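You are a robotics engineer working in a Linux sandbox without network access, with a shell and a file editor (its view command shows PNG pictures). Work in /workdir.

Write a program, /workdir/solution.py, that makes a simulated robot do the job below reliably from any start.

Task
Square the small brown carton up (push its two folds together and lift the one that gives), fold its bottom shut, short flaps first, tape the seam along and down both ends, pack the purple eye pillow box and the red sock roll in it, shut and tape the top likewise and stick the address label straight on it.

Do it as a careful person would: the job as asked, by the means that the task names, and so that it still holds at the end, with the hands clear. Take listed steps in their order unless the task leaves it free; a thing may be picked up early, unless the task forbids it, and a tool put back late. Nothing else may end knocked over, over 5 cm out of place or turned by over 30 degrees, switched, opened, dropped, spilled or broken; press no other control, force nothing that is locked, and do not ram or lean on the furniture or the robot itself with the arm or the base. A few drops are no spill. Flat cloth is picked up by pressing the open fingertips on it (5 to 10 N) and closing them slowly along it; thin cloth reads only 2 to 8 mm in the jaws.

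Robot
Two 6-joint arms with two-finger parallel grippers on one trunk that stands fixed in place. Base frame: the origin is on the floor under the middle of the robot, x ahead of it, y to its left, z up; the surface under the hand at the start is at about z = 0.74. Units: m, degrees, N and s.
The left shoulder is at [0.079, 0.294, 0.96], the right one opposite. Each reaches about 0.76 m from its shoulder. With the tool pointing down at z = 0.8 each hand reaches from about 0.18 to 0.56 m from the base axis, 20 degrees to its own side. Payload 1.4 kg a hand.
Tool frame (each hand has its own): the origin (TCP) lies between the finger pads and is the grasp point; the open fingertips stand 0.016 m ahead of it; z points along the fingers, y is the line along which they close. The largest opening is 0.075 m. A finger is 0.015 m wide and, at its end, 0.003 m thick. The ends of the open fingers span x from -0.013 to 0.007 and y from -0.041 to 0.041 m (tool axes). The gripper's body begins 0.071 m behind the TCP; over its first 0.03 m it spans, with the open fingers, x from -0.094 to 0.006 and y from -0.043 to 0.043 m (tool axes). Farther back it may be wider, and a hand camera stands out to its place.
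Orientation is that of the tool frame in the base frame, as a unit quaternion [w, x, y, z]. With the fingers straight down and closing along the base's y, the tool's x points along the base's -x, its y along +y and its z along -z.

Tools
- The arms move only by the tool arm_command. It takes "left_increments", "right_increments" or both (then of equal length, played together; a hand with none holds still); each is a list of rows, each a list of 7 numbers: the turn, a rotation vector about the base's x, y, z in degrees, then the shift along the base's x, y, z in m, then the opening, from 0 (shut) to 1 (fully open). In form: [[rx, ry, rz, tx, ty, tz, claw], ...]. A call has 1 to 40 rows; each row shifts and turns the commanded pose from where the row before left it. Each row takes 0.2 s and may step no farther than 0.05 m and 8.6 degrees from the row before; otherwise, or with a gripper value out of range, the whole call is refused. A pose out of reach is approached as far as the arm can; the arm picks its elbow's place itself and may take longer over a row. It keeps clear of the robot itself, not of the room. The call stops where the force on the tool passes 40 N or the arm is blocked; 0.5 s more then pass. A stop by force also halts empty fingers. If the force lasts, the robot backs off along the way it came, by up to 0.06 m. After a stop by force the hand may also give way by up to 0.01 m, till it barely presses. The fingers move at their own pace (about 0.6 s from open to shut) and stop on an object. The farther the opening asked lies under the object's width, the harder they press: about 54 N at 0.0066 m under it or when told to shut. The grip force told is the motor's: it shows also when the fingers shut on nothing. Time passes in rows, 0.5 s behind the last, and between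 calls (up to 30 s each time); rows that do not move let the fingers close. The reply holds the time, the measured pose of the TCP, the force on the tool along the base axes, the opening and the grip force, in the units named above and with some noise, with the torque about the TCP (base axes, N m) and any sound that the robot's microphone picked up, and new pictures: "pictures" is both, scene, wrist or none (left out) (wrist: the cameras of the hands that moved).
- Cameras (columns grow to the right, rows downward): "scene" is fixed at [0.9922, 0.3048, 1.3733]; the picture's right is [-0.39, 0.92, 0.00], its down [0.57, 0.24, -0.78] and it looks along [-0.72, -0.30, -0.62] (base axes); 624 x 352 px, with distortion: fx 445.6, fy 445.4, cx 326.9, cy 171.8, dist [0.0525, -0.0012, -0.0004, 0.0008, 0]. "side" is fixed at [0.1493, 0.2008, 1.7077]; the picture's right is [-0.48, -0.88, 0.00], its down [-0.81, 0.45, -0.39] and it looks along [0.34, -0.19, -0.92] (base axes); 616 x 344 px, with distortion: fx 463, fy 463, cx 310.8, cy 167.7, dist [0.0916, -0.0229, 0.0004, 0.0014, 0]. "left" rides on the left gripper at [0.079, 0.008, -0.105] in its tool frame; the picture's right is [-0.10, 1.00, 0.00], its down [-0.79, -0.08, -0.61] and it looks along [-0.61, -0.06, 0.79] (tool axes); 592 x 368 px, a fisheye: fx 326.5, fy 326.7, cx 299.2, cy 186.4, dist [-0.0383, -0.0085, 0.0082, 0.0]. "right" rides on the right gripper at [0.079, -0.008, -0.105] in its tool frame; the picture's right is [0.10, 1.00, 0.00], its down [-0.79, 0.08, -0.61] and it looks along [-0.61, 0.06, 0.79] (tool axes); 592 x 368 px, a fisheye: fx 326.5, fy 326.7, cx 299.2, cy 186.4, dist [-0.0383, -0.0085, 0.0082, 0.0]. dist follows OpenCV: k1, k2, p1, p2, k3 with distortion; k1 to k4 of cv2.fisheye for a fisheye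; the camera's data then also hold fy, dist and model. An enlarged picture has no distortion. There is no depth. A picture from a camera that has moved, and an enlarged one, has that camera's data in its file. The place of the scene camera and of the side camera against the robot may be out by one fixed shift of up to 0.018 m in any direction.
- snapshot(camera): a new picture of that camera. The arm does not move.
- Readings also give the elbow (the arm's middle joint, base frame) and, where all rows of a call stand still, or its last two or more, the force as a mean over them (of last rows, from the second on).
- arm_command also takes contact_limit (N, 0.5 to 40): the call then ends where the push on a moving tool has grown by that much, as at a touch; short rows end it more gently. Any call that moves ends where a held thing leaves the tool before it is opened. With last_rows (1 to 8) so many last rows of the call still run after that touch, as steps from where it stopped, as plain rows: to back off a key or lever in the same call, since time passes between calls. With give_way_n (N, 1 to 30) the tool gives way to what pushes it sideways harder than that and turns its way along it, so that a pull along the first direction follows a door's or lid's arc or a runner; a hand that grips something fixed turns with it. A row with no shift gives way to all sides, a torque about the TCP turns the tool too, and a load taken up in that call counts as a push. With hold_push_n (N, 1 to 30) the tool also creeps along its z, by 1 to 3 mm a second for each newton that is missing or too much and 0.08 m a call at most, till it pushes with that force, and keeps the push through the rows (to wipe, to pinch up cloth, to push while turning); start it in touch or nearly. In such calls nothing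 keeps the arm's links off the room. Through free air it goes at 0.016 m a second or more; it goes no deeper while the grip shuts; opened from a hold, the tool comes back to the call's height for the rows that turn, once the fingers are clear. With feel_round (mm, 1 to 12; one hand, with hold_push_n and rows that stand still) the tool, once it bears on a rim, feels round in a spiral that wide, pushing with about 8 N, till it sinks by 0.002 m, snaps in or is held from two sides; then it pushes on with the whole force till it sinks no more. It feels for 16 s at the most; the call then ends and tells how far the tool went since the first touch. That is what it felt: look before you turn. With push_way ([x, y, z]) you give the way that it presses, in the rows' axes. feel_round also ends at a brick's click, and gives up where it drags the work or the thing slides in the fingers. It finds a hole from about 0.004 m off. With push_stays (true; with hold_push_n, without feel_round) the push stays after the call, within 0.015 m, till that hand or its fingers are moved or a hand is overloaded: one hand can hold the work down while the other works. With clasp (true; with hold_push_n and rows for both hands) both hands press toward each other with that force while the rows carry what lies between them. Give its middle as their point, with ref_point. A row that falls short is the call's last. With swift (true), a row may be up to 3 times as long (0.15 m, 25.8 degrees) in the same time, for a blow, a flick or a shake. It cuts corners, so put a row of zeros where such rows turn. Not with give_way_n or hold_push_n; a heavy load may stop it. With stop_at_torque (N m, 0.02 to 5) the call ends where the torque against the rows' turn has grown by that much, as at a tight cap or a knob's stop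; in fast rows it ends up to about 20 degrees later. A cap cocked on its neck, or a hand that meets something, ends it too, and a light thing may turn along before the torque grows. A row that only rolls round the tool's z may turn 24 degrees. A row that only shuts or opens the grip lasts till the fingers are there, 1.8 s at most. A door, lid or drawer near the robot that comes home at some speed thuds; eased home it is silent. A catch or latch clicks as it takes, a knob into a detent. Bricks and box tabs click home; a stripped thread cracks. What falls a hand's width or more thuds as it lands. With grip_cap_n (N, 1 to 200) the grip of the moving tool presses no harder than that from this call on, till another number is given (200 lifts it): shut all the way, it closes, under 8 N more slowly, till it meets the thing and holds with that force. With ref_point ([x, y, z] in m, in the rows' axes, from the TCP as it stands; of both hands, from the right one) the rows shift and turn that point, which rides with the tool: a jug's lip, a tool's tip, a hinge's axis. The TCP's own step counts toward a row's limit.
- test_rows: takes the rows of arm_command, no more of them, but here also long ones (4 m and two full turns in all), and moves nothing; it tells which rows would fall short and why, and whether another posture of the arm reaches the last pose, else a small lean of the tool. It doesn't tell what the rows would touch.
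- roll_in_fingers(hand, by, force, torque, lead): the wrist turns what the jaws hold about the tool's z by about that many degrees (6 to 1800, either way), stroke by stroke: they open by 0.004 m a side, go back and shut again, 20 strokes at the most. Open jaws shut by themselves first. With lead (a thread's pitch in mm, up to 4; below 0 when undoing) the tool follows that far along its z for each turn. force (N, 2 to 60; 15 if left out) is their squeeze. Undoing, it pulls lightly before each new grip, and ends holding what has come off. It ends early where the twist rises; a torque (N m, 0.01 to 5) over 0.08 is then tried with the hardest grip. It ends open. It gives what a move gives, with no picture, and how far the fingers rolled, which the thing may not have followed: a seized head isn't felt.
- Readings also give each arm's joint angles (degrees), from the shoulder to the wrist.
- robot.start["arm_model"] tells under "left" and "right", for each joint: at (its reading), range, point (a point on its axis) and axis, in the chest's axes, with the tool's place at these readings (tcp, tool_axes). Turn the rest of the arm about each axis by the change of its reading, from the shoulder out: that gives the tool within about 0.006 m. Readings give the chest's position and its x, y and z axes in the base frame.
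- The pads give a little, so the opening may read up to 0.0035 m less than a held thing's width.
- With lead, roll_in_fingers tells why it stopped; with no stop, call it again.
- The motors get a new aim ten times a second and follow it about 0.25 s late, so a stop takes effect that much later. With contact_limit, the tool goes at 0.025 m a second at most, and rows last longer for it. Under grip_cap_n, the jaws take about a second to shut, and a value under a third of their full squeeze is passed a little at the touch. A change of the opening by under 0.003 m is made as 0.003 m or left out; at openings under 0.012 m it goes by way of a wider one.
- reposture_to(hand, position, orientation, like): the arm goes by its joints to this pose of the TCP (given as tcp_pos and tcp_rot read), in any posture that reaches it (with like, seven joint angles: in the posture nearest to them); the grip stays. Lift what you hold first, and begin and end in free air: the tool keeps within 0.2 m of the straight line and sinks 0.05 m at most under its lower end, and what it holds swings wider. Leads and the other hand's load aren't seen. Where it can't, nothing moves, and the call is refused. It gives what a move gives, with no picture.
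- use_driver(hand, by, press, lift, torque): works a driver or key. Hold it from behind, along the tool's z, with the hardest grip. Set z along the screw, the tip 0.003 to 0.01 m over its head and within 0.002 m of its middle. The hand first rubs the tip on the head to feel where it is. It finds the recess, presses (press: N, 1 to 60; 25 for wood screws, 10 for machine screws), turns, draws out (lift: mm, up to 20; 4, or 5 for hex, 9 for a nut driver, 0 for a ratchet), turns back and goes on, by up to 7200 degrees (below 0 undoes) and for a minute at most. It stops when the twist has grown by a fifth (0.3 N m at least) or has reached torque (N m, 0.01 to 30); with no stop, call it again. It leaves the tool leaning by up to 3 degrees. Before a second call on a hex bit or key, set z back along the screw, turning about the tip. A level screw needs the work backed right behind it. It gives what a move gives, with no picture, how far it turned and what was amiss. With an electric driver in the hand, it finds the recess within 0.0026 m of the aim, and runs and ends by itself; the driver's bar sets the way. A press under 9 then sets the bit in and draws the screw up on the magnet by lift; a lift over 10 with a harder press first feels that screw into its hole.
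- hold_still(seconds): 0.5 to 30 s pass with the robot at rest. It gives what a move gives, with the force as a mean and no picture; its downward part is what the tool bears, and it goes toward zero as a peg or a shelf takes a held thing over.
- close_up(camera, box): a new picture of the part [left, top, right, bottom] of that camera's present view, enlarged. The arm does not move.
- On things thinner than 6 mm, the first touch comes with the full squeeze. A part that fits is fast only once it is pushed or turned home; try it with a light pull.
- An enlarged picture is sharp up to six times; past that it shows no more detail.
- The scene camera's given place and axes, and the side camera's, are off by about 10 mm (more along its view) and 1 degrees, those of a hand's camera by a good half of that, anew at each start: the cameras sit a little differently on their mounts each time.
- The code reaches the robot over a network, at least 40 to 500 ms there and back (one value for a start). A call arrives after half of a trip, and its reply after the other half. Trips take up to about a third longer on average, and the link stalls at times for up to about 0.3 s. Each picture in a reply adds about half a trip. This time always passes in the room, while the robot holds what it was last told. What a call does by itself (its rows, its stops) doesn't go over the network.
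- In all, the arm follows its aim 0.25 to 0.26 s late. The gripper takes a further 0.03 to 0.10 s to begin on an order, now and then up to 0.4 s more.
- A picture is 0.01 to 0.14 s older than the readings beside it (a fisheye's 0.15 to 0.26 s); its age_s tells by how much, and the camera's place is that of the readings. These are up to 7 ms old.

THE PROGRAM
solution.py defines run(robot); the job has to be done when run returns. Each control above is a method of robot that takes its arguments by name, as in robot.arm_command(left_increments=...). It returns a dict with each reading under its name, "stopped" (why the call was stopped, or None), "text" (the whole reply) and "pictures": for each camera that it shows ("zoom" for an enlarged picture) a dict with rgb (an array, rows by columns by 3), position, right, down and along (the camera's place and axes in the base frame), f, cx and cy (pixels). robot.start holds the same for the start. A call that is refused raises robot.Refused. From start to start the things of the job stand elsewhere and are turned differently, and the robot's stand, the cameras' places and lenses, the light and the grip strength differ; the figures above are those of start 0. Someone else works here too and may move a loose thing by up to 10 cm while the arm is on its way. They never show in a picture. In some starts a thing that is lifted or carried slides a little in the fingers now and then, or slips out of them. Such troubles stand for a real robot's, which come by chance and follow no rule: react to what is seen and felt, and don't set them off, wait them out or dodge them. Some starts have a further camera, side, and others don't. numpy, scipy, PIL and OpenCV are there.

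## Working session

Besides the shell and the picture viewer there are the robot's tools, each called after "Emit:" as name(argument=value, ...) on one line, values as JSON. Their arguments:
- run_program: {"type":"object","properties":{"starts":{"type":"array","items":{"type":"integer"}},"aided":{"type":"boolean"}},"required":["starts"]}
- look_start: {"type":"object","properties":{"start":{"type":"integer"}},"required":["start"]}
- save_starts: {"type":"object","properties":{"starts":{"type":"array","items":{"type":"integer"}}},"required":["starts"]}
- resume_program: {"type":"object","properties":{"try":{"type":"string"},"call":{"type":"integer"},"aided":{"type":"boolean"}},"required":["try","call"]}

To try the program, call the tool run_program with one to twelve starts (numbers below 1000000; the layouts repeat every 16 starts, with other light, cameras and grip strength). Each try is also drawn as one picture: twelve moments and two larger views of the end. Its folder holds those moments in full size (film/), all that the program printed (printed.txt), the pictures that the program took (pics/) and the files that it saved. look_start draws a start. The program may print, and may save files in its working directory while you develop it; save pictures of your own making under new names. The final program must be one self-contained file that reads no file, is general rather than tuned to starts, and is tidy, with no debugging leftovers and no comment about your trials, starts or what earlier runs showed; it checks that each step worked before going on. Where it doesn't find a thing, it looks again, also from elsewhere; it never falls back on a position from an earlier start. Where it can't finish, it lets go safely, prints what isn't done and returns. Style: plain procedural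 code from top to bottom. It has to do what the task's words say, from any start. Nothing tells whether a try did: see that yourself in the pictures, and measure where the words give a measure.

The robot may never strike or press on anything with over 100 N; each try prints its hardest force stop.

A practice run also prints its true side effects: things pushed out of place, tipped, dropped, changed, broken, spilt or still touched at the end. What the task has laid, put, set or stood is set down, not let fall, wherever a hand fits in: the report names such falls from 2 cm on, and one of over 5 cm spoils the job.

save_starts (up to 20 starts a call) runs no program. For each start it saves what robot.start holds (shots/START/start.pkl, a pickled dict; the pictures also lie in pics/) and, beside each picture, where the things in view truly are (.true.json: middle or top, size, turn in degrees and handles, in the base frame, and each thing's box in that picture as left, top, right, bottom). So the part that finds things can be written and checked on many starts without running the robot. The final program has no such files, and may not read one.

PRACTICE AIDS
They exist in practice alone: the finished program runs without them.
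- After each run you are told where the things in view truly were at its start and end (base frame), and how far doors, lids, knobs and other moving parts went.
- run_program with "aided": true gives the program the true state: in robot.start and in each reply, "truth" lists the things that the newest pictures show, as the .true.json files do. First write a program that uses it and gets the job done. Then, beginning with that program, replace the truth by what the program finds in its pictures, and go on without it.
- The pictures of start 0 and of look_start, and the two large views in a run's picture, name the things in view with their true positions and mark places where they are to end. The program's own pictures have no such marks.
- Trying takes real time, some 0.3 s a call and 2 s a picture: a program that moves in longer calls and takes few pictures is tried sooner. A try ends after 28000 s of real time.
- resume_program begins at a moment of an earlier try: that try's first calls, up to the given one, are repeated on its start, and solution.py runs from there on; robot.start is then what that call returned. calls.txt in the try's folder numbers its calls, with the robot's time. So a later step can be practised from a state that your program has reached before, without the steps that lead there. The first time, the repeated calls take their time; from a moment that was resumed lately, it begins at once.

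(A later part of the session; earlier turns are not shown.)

View /tmp/a.png

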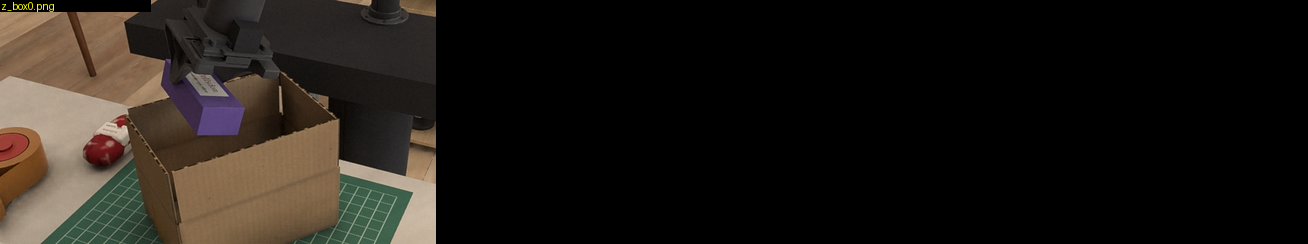

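```bash
cd /workdir; wc -l dev/*.py | tail -70
```

```text
    49 dev/c_cam.py
   195 dev/d_fit.py
   138 dev/dbg.py
   243 dev/e_cal.py
   237 dev/f_carton.py
   128 dev/g_flaps.py
    52 dev/h_pack.py
    18 dev/kin.py
    12 dev/off.py
    11 dev/t1.py
    12 dev/t10.py
    22 dev/t11.py
    25 dev/t12.py
    21 dev/t13.py
    28 dev/t14.py
     9 dev/t15.py
    13 dev/t16.py
    10 dev/t17.py
    16 dev/t18.py
    22 dev/t19.py
    35 dev/t2.py
    10 dev/t20.py
    16 dev/t21.py
    28 dev/t22.py
    21 dev/t23.py
    10 dev/t24.py
    34 dev/t3.py
    25 dev/t4.py
    13 dev/t5.py
    39 dev/t6.py
    50 dev/t7.py
    18 dev/t8.py
    38 dev/t9.py
    15 dev/t_grid.py
    11 dev/t_kin.py
    34 dev/x01.py
    14 dev/x02.py
    27 dev/x03.py
    33 dev/x04.py
     9 dev/x05.py
    24 dev/x06.py
    32 dev/x07.py
    34 dev/x08.py
    13 dev/x09.py
    42 dev/x10.py
    15 dev/x11.py
    12 dev/x12.py
     7 dev/x13.py
    22 dev/x14.py
    13 dev/x15.py
     3 dev/x16.py
    20 dev/x17.py
     6 dev/x18.py
    23 dev/x19.py
    18 dev/x20.py
    18 dev/x21.py
     3 dev/x22.py
    16 dev/x23.py
    16 dev/x24.py
    14 dev/x25.py
    28 dev/x26.py
    21 dev/x27.py
    28 dev/x28.py
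    18 dev/x29.py
    31 dev/x30.py
    35 dev/x31.py
     6 dev/x32.py
    12 dev/x33.py
     7 dev/x34.py
  2657 total
```

```bash
cd /workdir; cat dev/a_base.py dev/b_move.py
```

```text
import itertools
import math
import numpy as np
import cv2
from scipy.optimize import least_squares
from scipy.spatial.transform import Rotation

TABLE = 0.74
SIGN = {"left": 1.0, "right": -1.0}
LOW = np.array([-148.0, -88.0, 2.0, -88.0, 2.0, -118.0])
HIGH = np.array([173.0, 118.0, 175.0, 88.0, 178.0, 118.0])
EX, EY, EZ = np.eye(3)


def vec(*a):
    return np.array(a, float)


def unit(v):
    v = np.asarray(v, float)
    return v / np.linalg.norm(v)


def turn(axis, degrees):
    return cv2.Rodrigues(unit(axis) * math.radians(degrees))[0]


def rot(v):
    return cv2.Rodrigues(np.asarray(v, float))[0]


def unrot(R):
    return Rotation.from_matrix(R).as_rotvec()


def pose(R, p):
    T = np.eye(4)
    T[:3, :3], T[:3, 3] = R, p
    return T


def inv(T):
    return pose(T[:3, :3].T, -T[:3, :3].T @ T[:3, 3])


def apply(T, p):
    return np.asarray(p, float) @ T[:3, :3].T + T[:3, 3]


def aim(z, x):
    """Tool axes with the fingers along z and the camera's side towards x."""
    z = unit(z)
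    x = unit(np.asarray(x, float) - z * np.dot(x, z))
    return np.column_stack([x, np.cross(z, x), z])


def links(hand, q):
    """Frames of the six links and of the tool, for joint angles in degrees."""
    s = SIGN[hand]
    T = pose(turn(EZ, -s * q[0]), (0.06, 0.3 * s, 0.96))
    out = [T]
    for shift, axis, angle in (((0.02, 0, 0), EY, q[1]), ((0, 0, 0.264), EY, q[2] - 90),
                               ((0.245, 0, 0.06), EY, q[3]), ((0.074, 0, 0), EZ, s * (q[4] - 90)),
                               ((0, 0, 0), EX, -s * q[5])):
        T = T @ pose(turn(axis, angle), shift)
        out.append(T)
    out.append(T @ pose(aim(EX, -EZ), (0.1663, 0, -0.044)))
    return out


def joints_for(hand, T):
    """Joint angles for a tool pose, and the margin (degrees) to the nearest limit."""
    s = SIGN[hand]
    w = apply(T, (-0.044, 0, -0.1663)) - (0.06, 0.3 * s, 0.96)
    yaw = math.atan2(w[1], w[0])
    R = turn(EZ, -math.degrees(yaw)) @ T[:3, :3]
    side = math.asin(np.clip(R[1, 2], -1, 1))
    pitch = math.atan2(-R[2, 2], R[0, 2])
    x = (turn(EY, math.degrees(pitch)) @ turn(EZ, math.degrees(side))).T @ R[:, 0]
    roll = math.atan2(x[1], -x[2])
    r = math.hypot(w[0], w[1]) - 0.02 - 0.074 * math.cos(pitch)
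    h = w[2] + 0.074 * math.sin(pitch)
    upper, fore, d = 0.264, math.hypot(0.245, 0.06), math.hypot(r, h)
    far = max(0.0, d - (upper + fore))
    bend = math.acos(np.clip((d * d - upper ** 2 - fore ** 2) / (2 * upper * fore), -1, 1))
    q1 = math.degrees(math.atan2(r, h) - math.atan2(fore * math.sin(bend), upper + fore * math.cos(bend)))
    q2 = math.degrees(bend + math.atan2(0.06, 0.245))
    q = vec(-s * math.degrees(yaw), q1, q2, math.degrees(pitch) - q1 - q2 + 90,
            90 + s * math.degrees(side), -s * math.degrees(roll))
    margin = min(np.min(q - LOW), np.min(HIGH - q), math.degrees(bend) - 15 - 1000 * far)
    return q, margin


def read_pose(reply, hand):
    w, x, y, z = reply[hand + "_tcp_rot"]
    return pose(Rotation.from_quat([x, y, z, w]).as_matrix(), reply[hand + "_tcp_pos"])


def read_joints(reply, hand):
    return np.array(reply[hand + "_joint angles"], float)[[0, 1, 3, 4, 5, 6]]


# ---------------------------------------------------------------- motion
# Poses are true ones in the base frame; S["errors"] turns them into what each arm reads.

S = {}
OTHER = {"left": "right", "right": "left"}
TIP = vec(0, 0, 0.013)
STIFFNESS = vec(80, 80, 80, 10, 10, 10)
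STICK = vec(0.2, 0.47, 0.38, 0.45, 0.35, 0.35)
MOST_LEAD = vec(6, 6, 6, 14, 14, 10)


class Trouble(Exception):
    pass


def begin(robot):
    S.clear()
    S.update(robot=robot, reply=robot.start, claw={h: 1.0 for h in SIGN}, load={h: None for h in SIGN},
             errors={h: np.zeros(18) for h in SIGN}, things={}, brown={}, goal={}, told={}, lead={}, drag={}, push={},
             weight={h: (TIP, np.zeros(3)) for h in SIGN})
    take_stock(SIGN)


def stand(hand, errors):
    shoulder = pose(np.eye(3), (0.06, 0.3 * SIGN[hand], 0.96))
    return shoulder @ pose(rot(np.radians(errors[6:9])), errors[9:12] / 1000) @ inv(shoulder)


def true_links(hand, q, errors=None):
    errors = S["errors"][hand] if errors is None else errors
    return stand(hand, errors) @ np.array(links(hand, q + errors[:6]))


def joints(hand, T):
    """The joint readings at which the tool truly is at T, and their margin to the limits."""
    errors = S["errors"][hand]
    q = joints_for(hand, inv(stand(hand, errors)) @ T)
    return q[0] - errors[:6], min(q[1] + 8, np.min(q[0] - errors[:6] - LOW), np.min(HIGH - q[0] + errors[:6]))


def tool(hand):
    return true_links(hand, joints_for(hand, read_pose(S["reply"], hand))[0])[-1]


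def at_tip(R, p, point=TIP):
    return pose(R, np.asarray(p, float) - R @ point)


def shifted(T, d):
    return pose(T[:3, :3], T[:3, 3] + np.asarray(d, float))


def backed(T, d):
    return shifted(T, -d * T[:3, 2])


def between(A, B, t):
    R = rot(unrot(B[:3, :3] @ A[:3, :3].T) * t) @ A[:3, :3]
    return pose(R, A[:3, 3] + t * (B[:3, 3] - A[:3, 3]))


def gap(A, B):
    return np.linalg.norm(B[:3, 3] - A[:3, 3]), math.degrees(np.linalg.norm(unrot(B[:3, :3] @ A[:3, :3].T)))


def levers(hand, q, point):
    """For each joint, the degrees that it gives to a force at a point of the tool and to a torque."""
    frames = np.array(links(hand, q))
    axes = frames[range(6), :3, (2, 1, 1, 1, 2, 0)] * vec(-SIGN[hand], 1, 1, 1, SIGN[hand], -SIGN[hand])[:, None]
    return np.degrees(np.c_[np.cross(axes, apply(frames[6], point) - frames[:6, :3, 3]), axes] / STIFFNESS[:, None])


def strain(hand, q):
    """How far the joints' aims must run ahead for the hand to bear its load and give its push."""
    return sum((levers(hand, q, point)[:, :3] @ force for point, force in (S["weight"][hand], S["push"][hand]) if force.any()), np.zeros(6))


def mend(hands, gain=1.0):
    """Lets the joints' aims run ahead by what the soft joints trail, leaving a push as strong as it is."""
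    for h in hands:
        (point, force), goal, now = S["push"][h], S["goal"][h], tool(h)
        way = force / max(np.linalg.norm(force), 1e-9)
        trail = joints(h, shifted(goal, way * ((apply(now, point) - apply(goal, point)) @ way)))[0] - joints(h, now)[0]
        S["lead"][h] = np.clip(S["lead"][h] + gain * trail, -MOST_LEAD, MOST_LEAD)


def push(hand, force=(0, 0, 0), point=TIP):
    S["push"][hand] = (point, np.array(force, float))


def relax(hands):
    for hand in hands:
        S["lead"][hand] = np.zeros(6)
        push(hand)


def move(paths, claw=None, step=0.02, wait=0, **options):
    """Leads the hands through their lists of poses together; returns why it stopped, or None."""
    paths = {h: (list(p) if isinstance(p, list) else [p]) for h, p in paths.items()}
    for h, c in (claw or {}).items():
        S["claw"][h] = float(np.clip(c, 0, 1))
        paths.setdefault(h, [S["goal"][h]])
    track = {h: [S["goal"][h]] for h in paths}
    for k in range(max(len(p) for p in paths.values())):
        legs = {h: (track[h][-1], p[min(k, len(p) - 1)]) for h, p in paths.items()}
        gaps = [gap(*leg) for leg in legs.values()]
        n = max(1, math.ceil(max(max(d / step, a / min(7.5, 300 * step)) for d, a in gaps) - 1e-6))
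        for h, leg in legs.items():
            track[h] += [between(*leg, (i + 1) / n) for i in range(n)]
    told = {}
    for h, poses in track.items():
        angles = np.array([q + strain(h, q) for q in (joints(h, T)[0] for T in poses)]) + S["lead"][h]
        fading = np.clip(1 - np.arange(len(poses)) / min(len(poses) - 1, 4), 0, 1)
        angles += fading[:, None] * (joints_for(h, S["told"][h])[0] - STICK * S["drag"][h] - angles[0])
        told[h] = [S["told"][h]]
        for last, q in zip(angles, angles[1:]):
            S["drag"][h] = np.clip(S["drag"][h] + (q - last) / 0.2, -1, 1)
            told[h].append(links(h, np.clip(q + STICK * S["drag"][h], LOW + 1, HIGH - 1))[-1])
    rows = {h: [] for h in told}
    for k in range(len(told[h]) - 1):
        n = math.ceil(max(max(d / 0.048, a / 8.4, 0.5) for d, a in (gap(*poses[k:k + 2]) for poses in told.values())))
        for h, poses in told.items():
            A, B = poses[k:k + 2]
            rows[h] += [(np.r_[np.degrees(unrot(B[:3, :3] @ A[:3, :3].T)), B[:3, 3] - A[:3, 3]] / n).round(7).tolist() + [S["claw"][h]]] * n
    rows = {h: r + [[0.0] * 6 + [S["claw"][h]]] * wait for h, r in rows.items()}
    for k in range(0, len(rows[h]), 40):
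        S["reply"] = S["robot"].arm_command(**{h + "_increments": r[k:k + 40] for h, r in rows.items()}, **options)
        if S["reply"]["stopped"]:
            take_stock(paths)
            if "contact_limit" not in options:
                raise Trouble("a move was stopped: " + S["reply"]["stopped"][:120])
            return S["reply"]["stopped"]
    S["goal"].update({h: poses[-1] for h, poses in track.items()})
    S["told"].update({h: poses[-1] for h, poses in told.items()})
    return None


def take_stock(hands):
    relax(hands)
    S["goal"].update({h: tool(h) for h in hands})
    S["drag"].update({h: np.zeros(6) for h in hands})
    S["told"].update({h: read_pose(S["reply"], h) for h in hands})


def settle(targets, tries=3, tolerance=0.002):
    """In free air, takes out what the soft joints leave between the aim and the tool."""
    for _ in range(tries):
        off = {h: T for h, T in targets.items() if max(gap(tool(h), T)[0] / tolerance, gap(tool(h), T)[1] / 1.5) > 1}
        if not off:
            break
        mend(off)
        move(off)


def hand_balls(width):
    """Balls (x, y, z, radius) that cover a hand, in its tool frame."""
    balls = [(-0.044, 0, -0.12, 0.036), (-0.044, 0, -0.165, 0.042), (0.088, 0, -0.12, 0.018),
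             (0.055, 0, -0.124, 0.012), (0.025, 0, -0.127, 0.012), (0, 0, -0.128, 0.012)]
    for s in (-1, 1):
        y = s * width / 2
        balls += [(-0.001, y + s * 0.002, 0.009, 0.006), (-0.005, y + s * 0.003, -0.006, 0.01),
                  (-0.011, y + s * 0.005, -0.025, 0.015), (-0.008, y + s * 0.01, -0.05, 0.016),
                  (-0.036, y + s * 0.01, -0.05, 0.016)]
        balls += [(x, s * max(width / 2 + 0.012, 0.029), -0.08, 0.022) for x in (-0.008, -0.044, -0.08)]
    return np.array(balls)


def arm_balls(hand, q):
    frames = true_links(hand, q)
    balls = hand_balls(0.075 * S["claw"][hand])
    if S["load"][hand] is not None:
        balls = np.vstack([balls, S["load"][hand]])
    parts = [(frames[6], balls),
             (frames[3], np.array([(0, 0, 0, 0.042), (0.03, 0, 0.04, 0.035), (0.074, 0, 0.045, 0.038)])),
             (frames[2], np.array([(0, 0, 0, 0.05)] + [(x, 0, 0.06, 0.04) for x in (0.02, 0.08, 0.14, 0.2)])),
             (frames[1], np.array([(0, 0, z, 0.045) for z in (0.07, 0.135, 0.2)]))]
    return np.vstack([np.column_stack([apply(T, b[:, :3]), b[:, 3]]) for T, b in parts])


def room(balls, slabs):
    """The least distance between balls and slabs."""
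    T, half = np.array([s[0] for s in slabs]), np.array([s[1] for s in slabs])
    d = np.abs(np.einsum("sbi,sij->sbj", balls[None, :, :3] - T[:, None, :3, 3], T[:, :3, :3])) - half[:, None]
    return (np.linalg.norm(np.maximum(d, 0), axis=2) + np.minimum(d.max(2), 0) - balls[:, 3]).min()


def clearance(hand, q, skip=(), other=None):
    """How far an arm keeps from the table, the things on it, the robot's plate and the other arm."""
    balls = arm_balls(hand, q)
    slabs = [(pose(np.eye(3), (0.02, 0, 0.88)), vec(0.11, 0.39, 0.03))]
    slabs += [s for name, thing in S["things"].items() if name not in skip for s in thing]
    least = room(balls[:-3], slabs)
    if "table" not in skip:
        least = min(least, (balls[:, 2] - balls[:, 3]).min() - TABLE)
    if "arm" not in skip:
        other = arm_balls(OTHER[hand], joints(OTHER[hand], S["goal"][OTHER[hand]])[0]) if other is None else other
        apart = np.linalg.norm(balls[:, None, :3] - other[None, :, :3], axis=2) - balls[:, None, 3] - other[None, :, 3]
        least = min(least, apart.min() - 0.01)
    return least


def route(hand, T, skip=(), spare=0.025):
    """Poses that lead the hand by its joints to T, clear of everything; None where there is no way."""
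    a, b = joints(hand, S["goal"][hand])[0], joints(hand, T)[0]
    a, b = np.clip(a, LOW + 1.5, HIGH - 1.5), np.clip(b, LOW + 1.5, HIGH - 1.5)
    other = arm_balls(OTHER[hand], joints(OTHER[hand], S["goal"][OTHER[hand]])[0])
    weight = vec(1, 1, 0.9, 0.5, 0.4, 0.25)
    ends = [(q, clearance(hand, q, skip, other) - 0.002) for q in (a, b)]

    def free(q):
        need = min([spare] + [c + 0.0012 * np.linalg.norm((q - e) * weight) for e, c in ends])
        return clearance(hand, q, skip, other) >= need

    def line(p, q):
        n = max(1, math.ceil(np.linalg.norm((q - p) * weight) / 2.5))
        return [p + (q - p) * (k + 1) / n for k in range(n)]

    def open_line(p, q):
        points = line(p, q)
        return all(free(x) for k in (4, 2, 1, 3, 0) for x in points[k::5])

    way = [a, b]
    if not open_line(a, b):
        chance = np.random.default_rng(0)
        trees = [[(a, None)], [(b, None)]]
        for k in range(1500):
            side = k % 2
            centre = (a, b, (a + b) / 2 - (0, 25, 10, 0, 0, 0))[chance.integers(3)]
            q = np.clip(centre + chance.normal(size=6) * chance.uniform(3, 30) / weight ** 0.7, LOW + 5, HIGH - 5)
            q[2] = max(q[2], 35)
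            near = [min(t, key=lambda node: np.linalg.norm((node[0] - q) * weight)) for t in trees]
            if not free(q) or not open_line(near[side][0], q):
                continue
            trees[side].append((q, near[side]))
            if open_line(q, near[1 - side][0]):
                way = [q]
                while near[0]:
                    way, near[0] = [near[0][0]] + way, near[0][1]
                while near[1]:
                    way, near[1] = way + [near[1][0]], near[1][1]
                break
        else:
            return None
        for _ in range(25):
            i, j = sorted(chance.uniform(0, len(way) - 1, 2))
            p, q = (way[int(t)] + (way[int(t) + 1] - way[int(t)]) * (t % 1) for t in (i, j))
            if int(i) != int(j) and open_line(p, q):
                way = way[:int(i) + 1] + [p, q] + way[int(j) + 1:]
    points = [x for p, q in zip(way, way[1:]) for x in line(p, q)]
    poses, last = [], S["goal"][hand]
    for P, following in zip(*(lambda c: (c, c[1:]))([true_links(hand, q)[-1] for q in points])):
        d, angle = gap(last, following)
        if d > 0.04 or angle > 7.4:
            poses.append(P)
            last = P
    return poses + [T]


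def travel(hand, T, claw=None, skip=(), step=0.04, exact=False):
    if claw is not None:
        S["claw"][hand], claw = max(claw, S["claw"][hand]), {hand: claw}
    poses = route(hand, T, skip) or route(hand, T, skip, 0.008)
    if poses is None:
        raise Trouble(f"the {hand} arm finds no clear way")
    relax([hand])
    move({hand: poses}, claw, step)
    settle({hand: T}, *((3, 0.002) if exact else (1, 0.012)))


def reach(hand, T, claw=None, skip=()):
    """Travels to T; where things are near, by way of a pose over it from which the hand comes down slowly."""
    over = shifted(T, 0.05 * EZ)
    if clearance(hand, joints(hand, T)[0], ("carton", "arm")) < 0.05 and joints(hand, over)[1] > 4:
        travel(hand, over, claw, skip)
        move({hand: T}, step=0.012)
    else:
        travel(hand, T, claw, skip)
```

```bash
cd /workdir; cat dev/c_cam.py dev/d_fit.py
```

```text
# ---------------------------------------------------------------- cameras

def camera_pose(pic):
    u, _, v = np.linalg.svd(np.column_stack([pic["right"], pic["down"], pic["along"]]))
    return pose(u @ v, pic["position"])


def project(pic, T, points):
    """Pixels of base-frame points in a picture whose camera stands at T."""
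    p = (np.asarray(points, float) - T[:3, 3]) @ T[:3, :3]
    k = pic.get("dist")
    if pic.get("model") == "fisheye":
        r = np.hypot(p[..., 0], p[..., 1]) + 1e-12
        a = np.arctan2(r, p[..., 2])
        s = a * (1 + k[0] * a ** 2 + k[1] * a ** 4 + k[2] * a ** 6 + k[3] * a ** 8) / r
        x, y = p[..., 0] * s, p[..., 1] * s
    else:
        z = np.maximum(p[..., 2], 1e-3)
        x, y = p[..., 0] / z, p[..., 1] / z
        if k is not None:
            r = np.minimum(x * x + y * y, 2.0)
            s = 1 + k[0] * r + k[1] * r * r + k[4] * r ** 3
            x, y = (x * s + 2 * k[2] * x * y + k[3] * (r + 2 * x * x), y * s + k[2] * (r + 2 * y * y) + 2 * k[3] * x * y)
    return np.stack([pic["f"] * x + pic["cx"], pic.get("fy", pic["f"]) * y + pic["cy"]], -1)


def rays(pic, T, pixels):
    """Unit directions in the base frame that the pixels look along."""
    pixels = np.asarray(pixels, float)
    x = (pixels[..., 0] - pic["cx"]) / pic["f"]
    y = (pixels[..., 1] - pic["cy"]) / pic.get("fy", pic["f"])
    k = pic.get("dist")
    r = np.hypot(x, y) + 1e-12
    a = r.copy()
    if pic.get("model") == "fisheye":
        for _ in range(8):
            a = r / (1 + k[0] * a ** 2 + k[1] * a ** 4 + k[2] * a ** 6 + k[3] * a ** 8)
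    else:
        for _ in range(0 if k is None else 8):
            a = r / (1 + k[0] * a ** 2 + k[1] * a ** 4 + k[4] * a ** 6)
        a = np.arctan(a)
    return np.stack([x / r * np.sin(a), y / r * np.sin(a), np.cos(a)], -1) @ T[:3, :3].T


def on_level(pic, T, pixels, z):
    d = rays(pic, T, pixels)
    return T[:3, 3] + d * ((z - T[2, 3]) / np.minimum(d[..., 2:], -1e-3))


# ---------------------------------------------------------------- shapes, and fitting them to pictures

LENGTH, WIDTH, HEIGHT, BOARD, FLAP = 0.22, 0.15, 0.1015, 0.0035, 0.076


def carton_slabs(T, skew, flaps):
    """The carton's panels as (pose, half size): four walls, four bottom flaps, four top flaps.

    Its frame has x along the length, y from the front wall to the back wall and z from bottom to top.
    Walls and flaps go front, left, back, right; a flap is open at 0 degrees and shut at 90.
    """
    lean = vec(-math.cos(math.radians(skew)), math.sin(math.radians(skew)), 0) * WIDTH
    a, b = vec(-LENGTH / 2, -WIDTH / 2, 0), vec(LENGTH / 2, -WIDTH / 2, 0)
    corners = [a, b, b + lean, a + lean]
    walls, ends = [], [[], []]
    for k in range(4):
        p, q = corners[k], corners[(k + 1) % 4]
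        along, size = unit(q - p), np.linalg.norm(q - p)
        inward = vec(-along[1], along[0], 0)
        middle = (p + q) / 2 - inward * BOARD / 2
        high = HEIGHT / 2 - BOARD * (k % 2)
        walls.append((T @ pose(np.column_stack([along, inward, EZ]), middle), vec(size / 2, BOARD / 2, high)))
        for end, up in enumerate((-EZ, EZ)):
            angle = math.radians(flaps[4 * end + k])
            out = up * math.cos(angle) + inward * math.sin(angle)
            R = np.column_stack([along, np.cross(out, along), out])
            ends[end].append((T @ pose(R, middle + up * high + out * FLAP / 2),
                              vec(size / 2 - (0.005 if k % 2 else 0.001), BOARD / 2, FLAP / 2)))
    return walls + ends[0] + ends[1]


def cast(slabs, origin, directions):
    """Distance to the first slab along each ray (inf where there is none), and the normal there."""
    depth, normal = np.full(len(directions), np.inf), np.zeros((len(directions), 3))
    for T, half in slabs:
        o, d = (origin - T[:3, 3]) @ T[:3, :3], directions @ T[:3, :3]
        d = np.where(np.abs(d) < 1e-9, 1e-9, d)
        near, far = (-np.sign(d) * half - o) / d, (np.sign(d) * half - o) / d
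        face, t = near.argmax(1), near.max(1)
        hit = (t < far.min(1)) & (t > 0) & (t < depth)
        depth[hit] = t[hit]
        normal[hit] = T[:3, :3].T[face[hit]] * -np.sign(d[hit, face[hit]])[:, None]
    return depth, normal


def slab_edges(half, spacing):
    """Points along a slab's edges in its own frame, with the edges' directions."""
    points, ways = [], []
    for k in range(3):
        n = int(2 * half[k] / spacing)
        if n < 2:
            continue
        for s in (-1, 1):
            for t in (-1, 1):
                p = np.zeros((n, 3))
                p[:, k] = (np.arange(n) + 0.5) / n * 2 - 1
                p[:, (k + 1) % 3], p[:, (k + 2) % 3] = s, t
                points.append(p * half)
                ways.append(np.tile(np.eye(3)[k], (n, 1)))
    return np.vstack(points), np.vstack(ways)


def gripper_parts(width):
    """Corner points of the convex parts of a hand, in its tool frame."""
    def block(xs, ys, zs):
        return [(x, y, z) for x in xs for y in ys for z in zs]
    parts = []
    for s in (-1, 1):
        y = s * width / 2
        middle = block((-0.056, 0.008), (y, y + s * 0.026), (-0.055,))
        parts.append(block((-0.009, 0.007), (y, y + s * 0.003), (0.016,)) + middle)
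        parts.append(middle + block((-0.094, 0.008), (y, y + s * 0.028), (-0.065, -0.075)))
    side = max(0.045, width / 2 + 0.028)
    parts.append(block((-0.094, 0.008), (-side, side), (-0.068, -0.1)))
    parts.append(block((-0.085, -0.012), (-0.032, 0.032), (-0.1, -0.2)))
    parts.append(block((-0.012, 0.102), (-0.014, 0.014), (-0.106, -0.136)))
    return [np.array(p) for p in parts]


def hull_mask(pic, C, parts):
    """The pixels that convex parts, given by their corners in the base frame, cover."""
    mask = np.zeros(pic["rgb"].shape[:2], np.uint8)
    t = np.linspace(0, 1, 5)[:, None, None, None]
    for p in parts:
        p = (p[:, None] * t + p[None] * (1 - t)).reshape(-1, 3)
        p = p[(p - C[:3, 3]) @ C[:3, 2] > 0.012]
        if len(p) > 2:
            cv2.fillConvexPoly(mask, cv2.convexHull(np.clip(project(pic, C, p), -5000, 5000).astype(np.int32)), 1)
    return mask


def grow(mask, n):
    return cv2.dilate(mask.astype(np.uint8), cv2.getStructuringElement(cv2.MORPH_ELLIPSE, (2 * n + 1, 2 * n + 1))) > 0


def tint(rgb):
    """Logarithms of red over green and of blue over green, which shade hardly changes."""
    v = np.log(np.asarray(rgb, np.float32) + 6)
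    return np.stack([v[..., 0] - v[..., 1], v[..., 2] - v[..., 1]], -1)


def sample(image, pixels):
    pixels = np.asarray(pixels, np.float32)
    flat = pixels.reshape(-1, 2)
    flat = np.vstack([flat, np.zeros((-len(flat) % 512, 2), np.float32)]).reshape(-1, 512, 2)
    out = cv2.remap(image, flat[..., 0], flat[..., 1], cv2.INTER_LINEAR, borderMode=cv2.BORDER_REPLICATE)
    return out.reshape(-1, *image.shape[2:])[:pixels.size // 2].reshape(pixels.shape[:-1] + image.shape[2:])


def find_edges(view, C, slabs, reach, inner=False, spacing=0.01):
    """Pairs points on the slabs' visible edges with the edges that the picture shows near them."""
    pic, eye = view["pic"], C[:3, 3]
    parts = [slab_edges(half, spacing) for _, half in slabs]
    index = np.concatenate([np.full(len(p), k) for k, (p, _) in enumerate(parts)])
    local = np.vstack([p for p, _ in parts])
    world = np.vstack([apply(T, p) for (T, _), (p, _) in zip(slabs, parts)])
    way = np.vstack([w @ T[:3, :3].T for (T, _), (_, w) in zip(slabs, parts)])
    at = project(pic, C, world)
    along = project(pic, C, world + 0.001 * way) - at
    along /= np.linalg.norm(along, axis=1, keepdims=True) + 1e-9
    normal = along[:, ::-1] * (1, -1)
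    far = np.linalg.norm(world - eye, axis=1)
    rows, columns = pic["rgb"].shape[:2]
    keep = ((world - eye) @ C[:3, 2] > 0.02) & (at > 3).all(1) & (at < (columns - 4, rows - 4)).all(1)
    keep &= cast(slabs, eye, (world - eye) / far[:, None])[0] > far - 0.001
    index, local, at, along, normal, far = (v[keep] for v in (index, local, at, along, normal, far))
    if not len(at):
        return None
    (d0, n0), (d1, n1) = (cast(slabs, eye, rays(pic, C, at + s * 0.7 * normal)) for s in (-1, 1))
    normal[np.isinf(d0)] *= -1
    outline = np.isinf(d0) != np.isinf(d1)
    outline &= np.isinf(cast(slabs, eye, rays(pic, C, at + 4 * normal))[0])
    keep = outline.copy()
    if inner:
        (d2, n2), (d3, n3) = (cast(slabs, eye, rays(pic, C, at + s * 5 * normal)) for s in (-1, 1))
        both = np.isfinite(d0) & np.isfinite(d1) & np.isfinite(d2) & np.isfinite(d3)
        with np.errstate(invalid="ignore"):
            keep |= both & ((np.abs(d0 - d1) > 0.012) | (((n0 * n1).sum(1) < 0.8) & ((n2 * n3).sum(1) < 0.8)))
    index, local, at, along, normal, far, outline = (v[keep] for v in (index, local, at, along, normal, far, outline))
    if not len(at):
        return None
    steps = np.arange(-reach - 3, reach + 4)
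    grid = (at[:, None, None] + normal[:, None, None] * steps[None, :, None, None]
            + along[:, None, None] * np.arange(-2, 3)[None, None, :, None])
    colour, like, hidden = (sample(view[k], grid).mean(2) for k in ("tone", "like", "hidden"))
    hidden = np.maximum(hidden, ((grid < 0) | (grid > (columns - 1, rows - 1))).any((2, 3)))
    change = np.linalg.norm(colour[:, 2:] - colour[:, :-2], axis=2)
    strong = change[:, 2:-2]
    peak = (strong >= change[:, 1:-3]) & (strong >= change[:, 3:-1])
    inside, outside = like[:, :-6], like[:, 6:]
    worth = np.where(outline[:, None], np.clip(inside - outside, 0.03, 1) * inside, 0.5 * np.minimum(inside, outside))
    seen = (hidden[:, :-6] < 0.1) & (hidden[:, 6:] < 0.1) & (hidden[:, 3:-3] < 0.1)
    score = np.minimum(strong / 0.12, 1) * worth * peak * seen * np.exp(-0.5 * (steps[3:-3] / reach) ** 2)
    best, n = score.argmax(1), np.arange(len(at))
    a, b, c = (change[n, best + k] for k in (1, 2, 3))
    offset = steps[3:-3][best] + np.clip(0.5 * (a - c) / np.minimum(a - 2 * b + c, -1e-6), -0.5, 0.5)
    weight = score[n, best]
    return dict(index=index, local=local, normal=normal, found=at + normal * offset[:, None], offset=offset,
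                weight=np.where(weight > 0.08, np.sqrt(weight), 0), outline=outline, open=seen[:, reach])


def edge_misses(view, C, slabs, edges):
    T = np.array([T for T, _ in slabs])[edges["index"]]
    world = np.einsum("nij,nj->ni", T[:, :3, :3], edges["local"]) + T[:, :3, 3]
    return ((project(view["pic"], C, world) - edges["found"]) * edges["normal"]).sum(1)


def fit_edges(views, model, x0, spread, reaches=(24, 16, 10, 6, 4, 3), inner=False, centre=None):
    """Moves the numbers x, each within about its spread, till model(x) lies on the pictures' edges.

    model(x) gives the slabs and each view's camera pose. Returns x and the share of edges that agree.
    """
    x, spread = np.array(x0, float), np.array(spread, float)
    centre = x.copy() if centre is None else np.array(centre, float)
    for reach in reaches:
        slabs, cameras = model(x)
        found = [find_edges(v, C, slabs, reach, inner and reach <= 6) for v, C in zip(views, cameras)]
        if all(e is None for e in found):
            return x, 0.0
        weight, outline, shown = (np.concatenate([e[k] for e in found if e]) for k in ("weight", "outline", "open"))

        def misses(x):
            slabs, cameras = model(x)
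            return np.concatenate([edge_misses(v, C, slabs, e) for v, C, e in zip(views, cameras, found) if e])
        r = misses(x)
        J = np.column_stack([(misses(x + 0.01 * d) - r) / 0.01 for d in np.diag(spread)])
        u, step = (x - centre) / spread, np.zeros(len(x))
        for scale in np.geomspace(reach, max(0.8, reach / 5), 8):
            w = weight ** 2 / (1 + ((r + J @ step) / scale) ** 2) ** 2 / max(1.5, reach / 4) ** 2
            step = -np.linalg.solve((J.T * w) @ J + np.eye(len(x)), (J.T * w) @ r + u)
        x += step * spread
    agree = (np.abs(misses(x)) < 2) & (weight > 0)
    return x, (agree & outline & shown).sum() / max(20, (outline & shown).sum())
```

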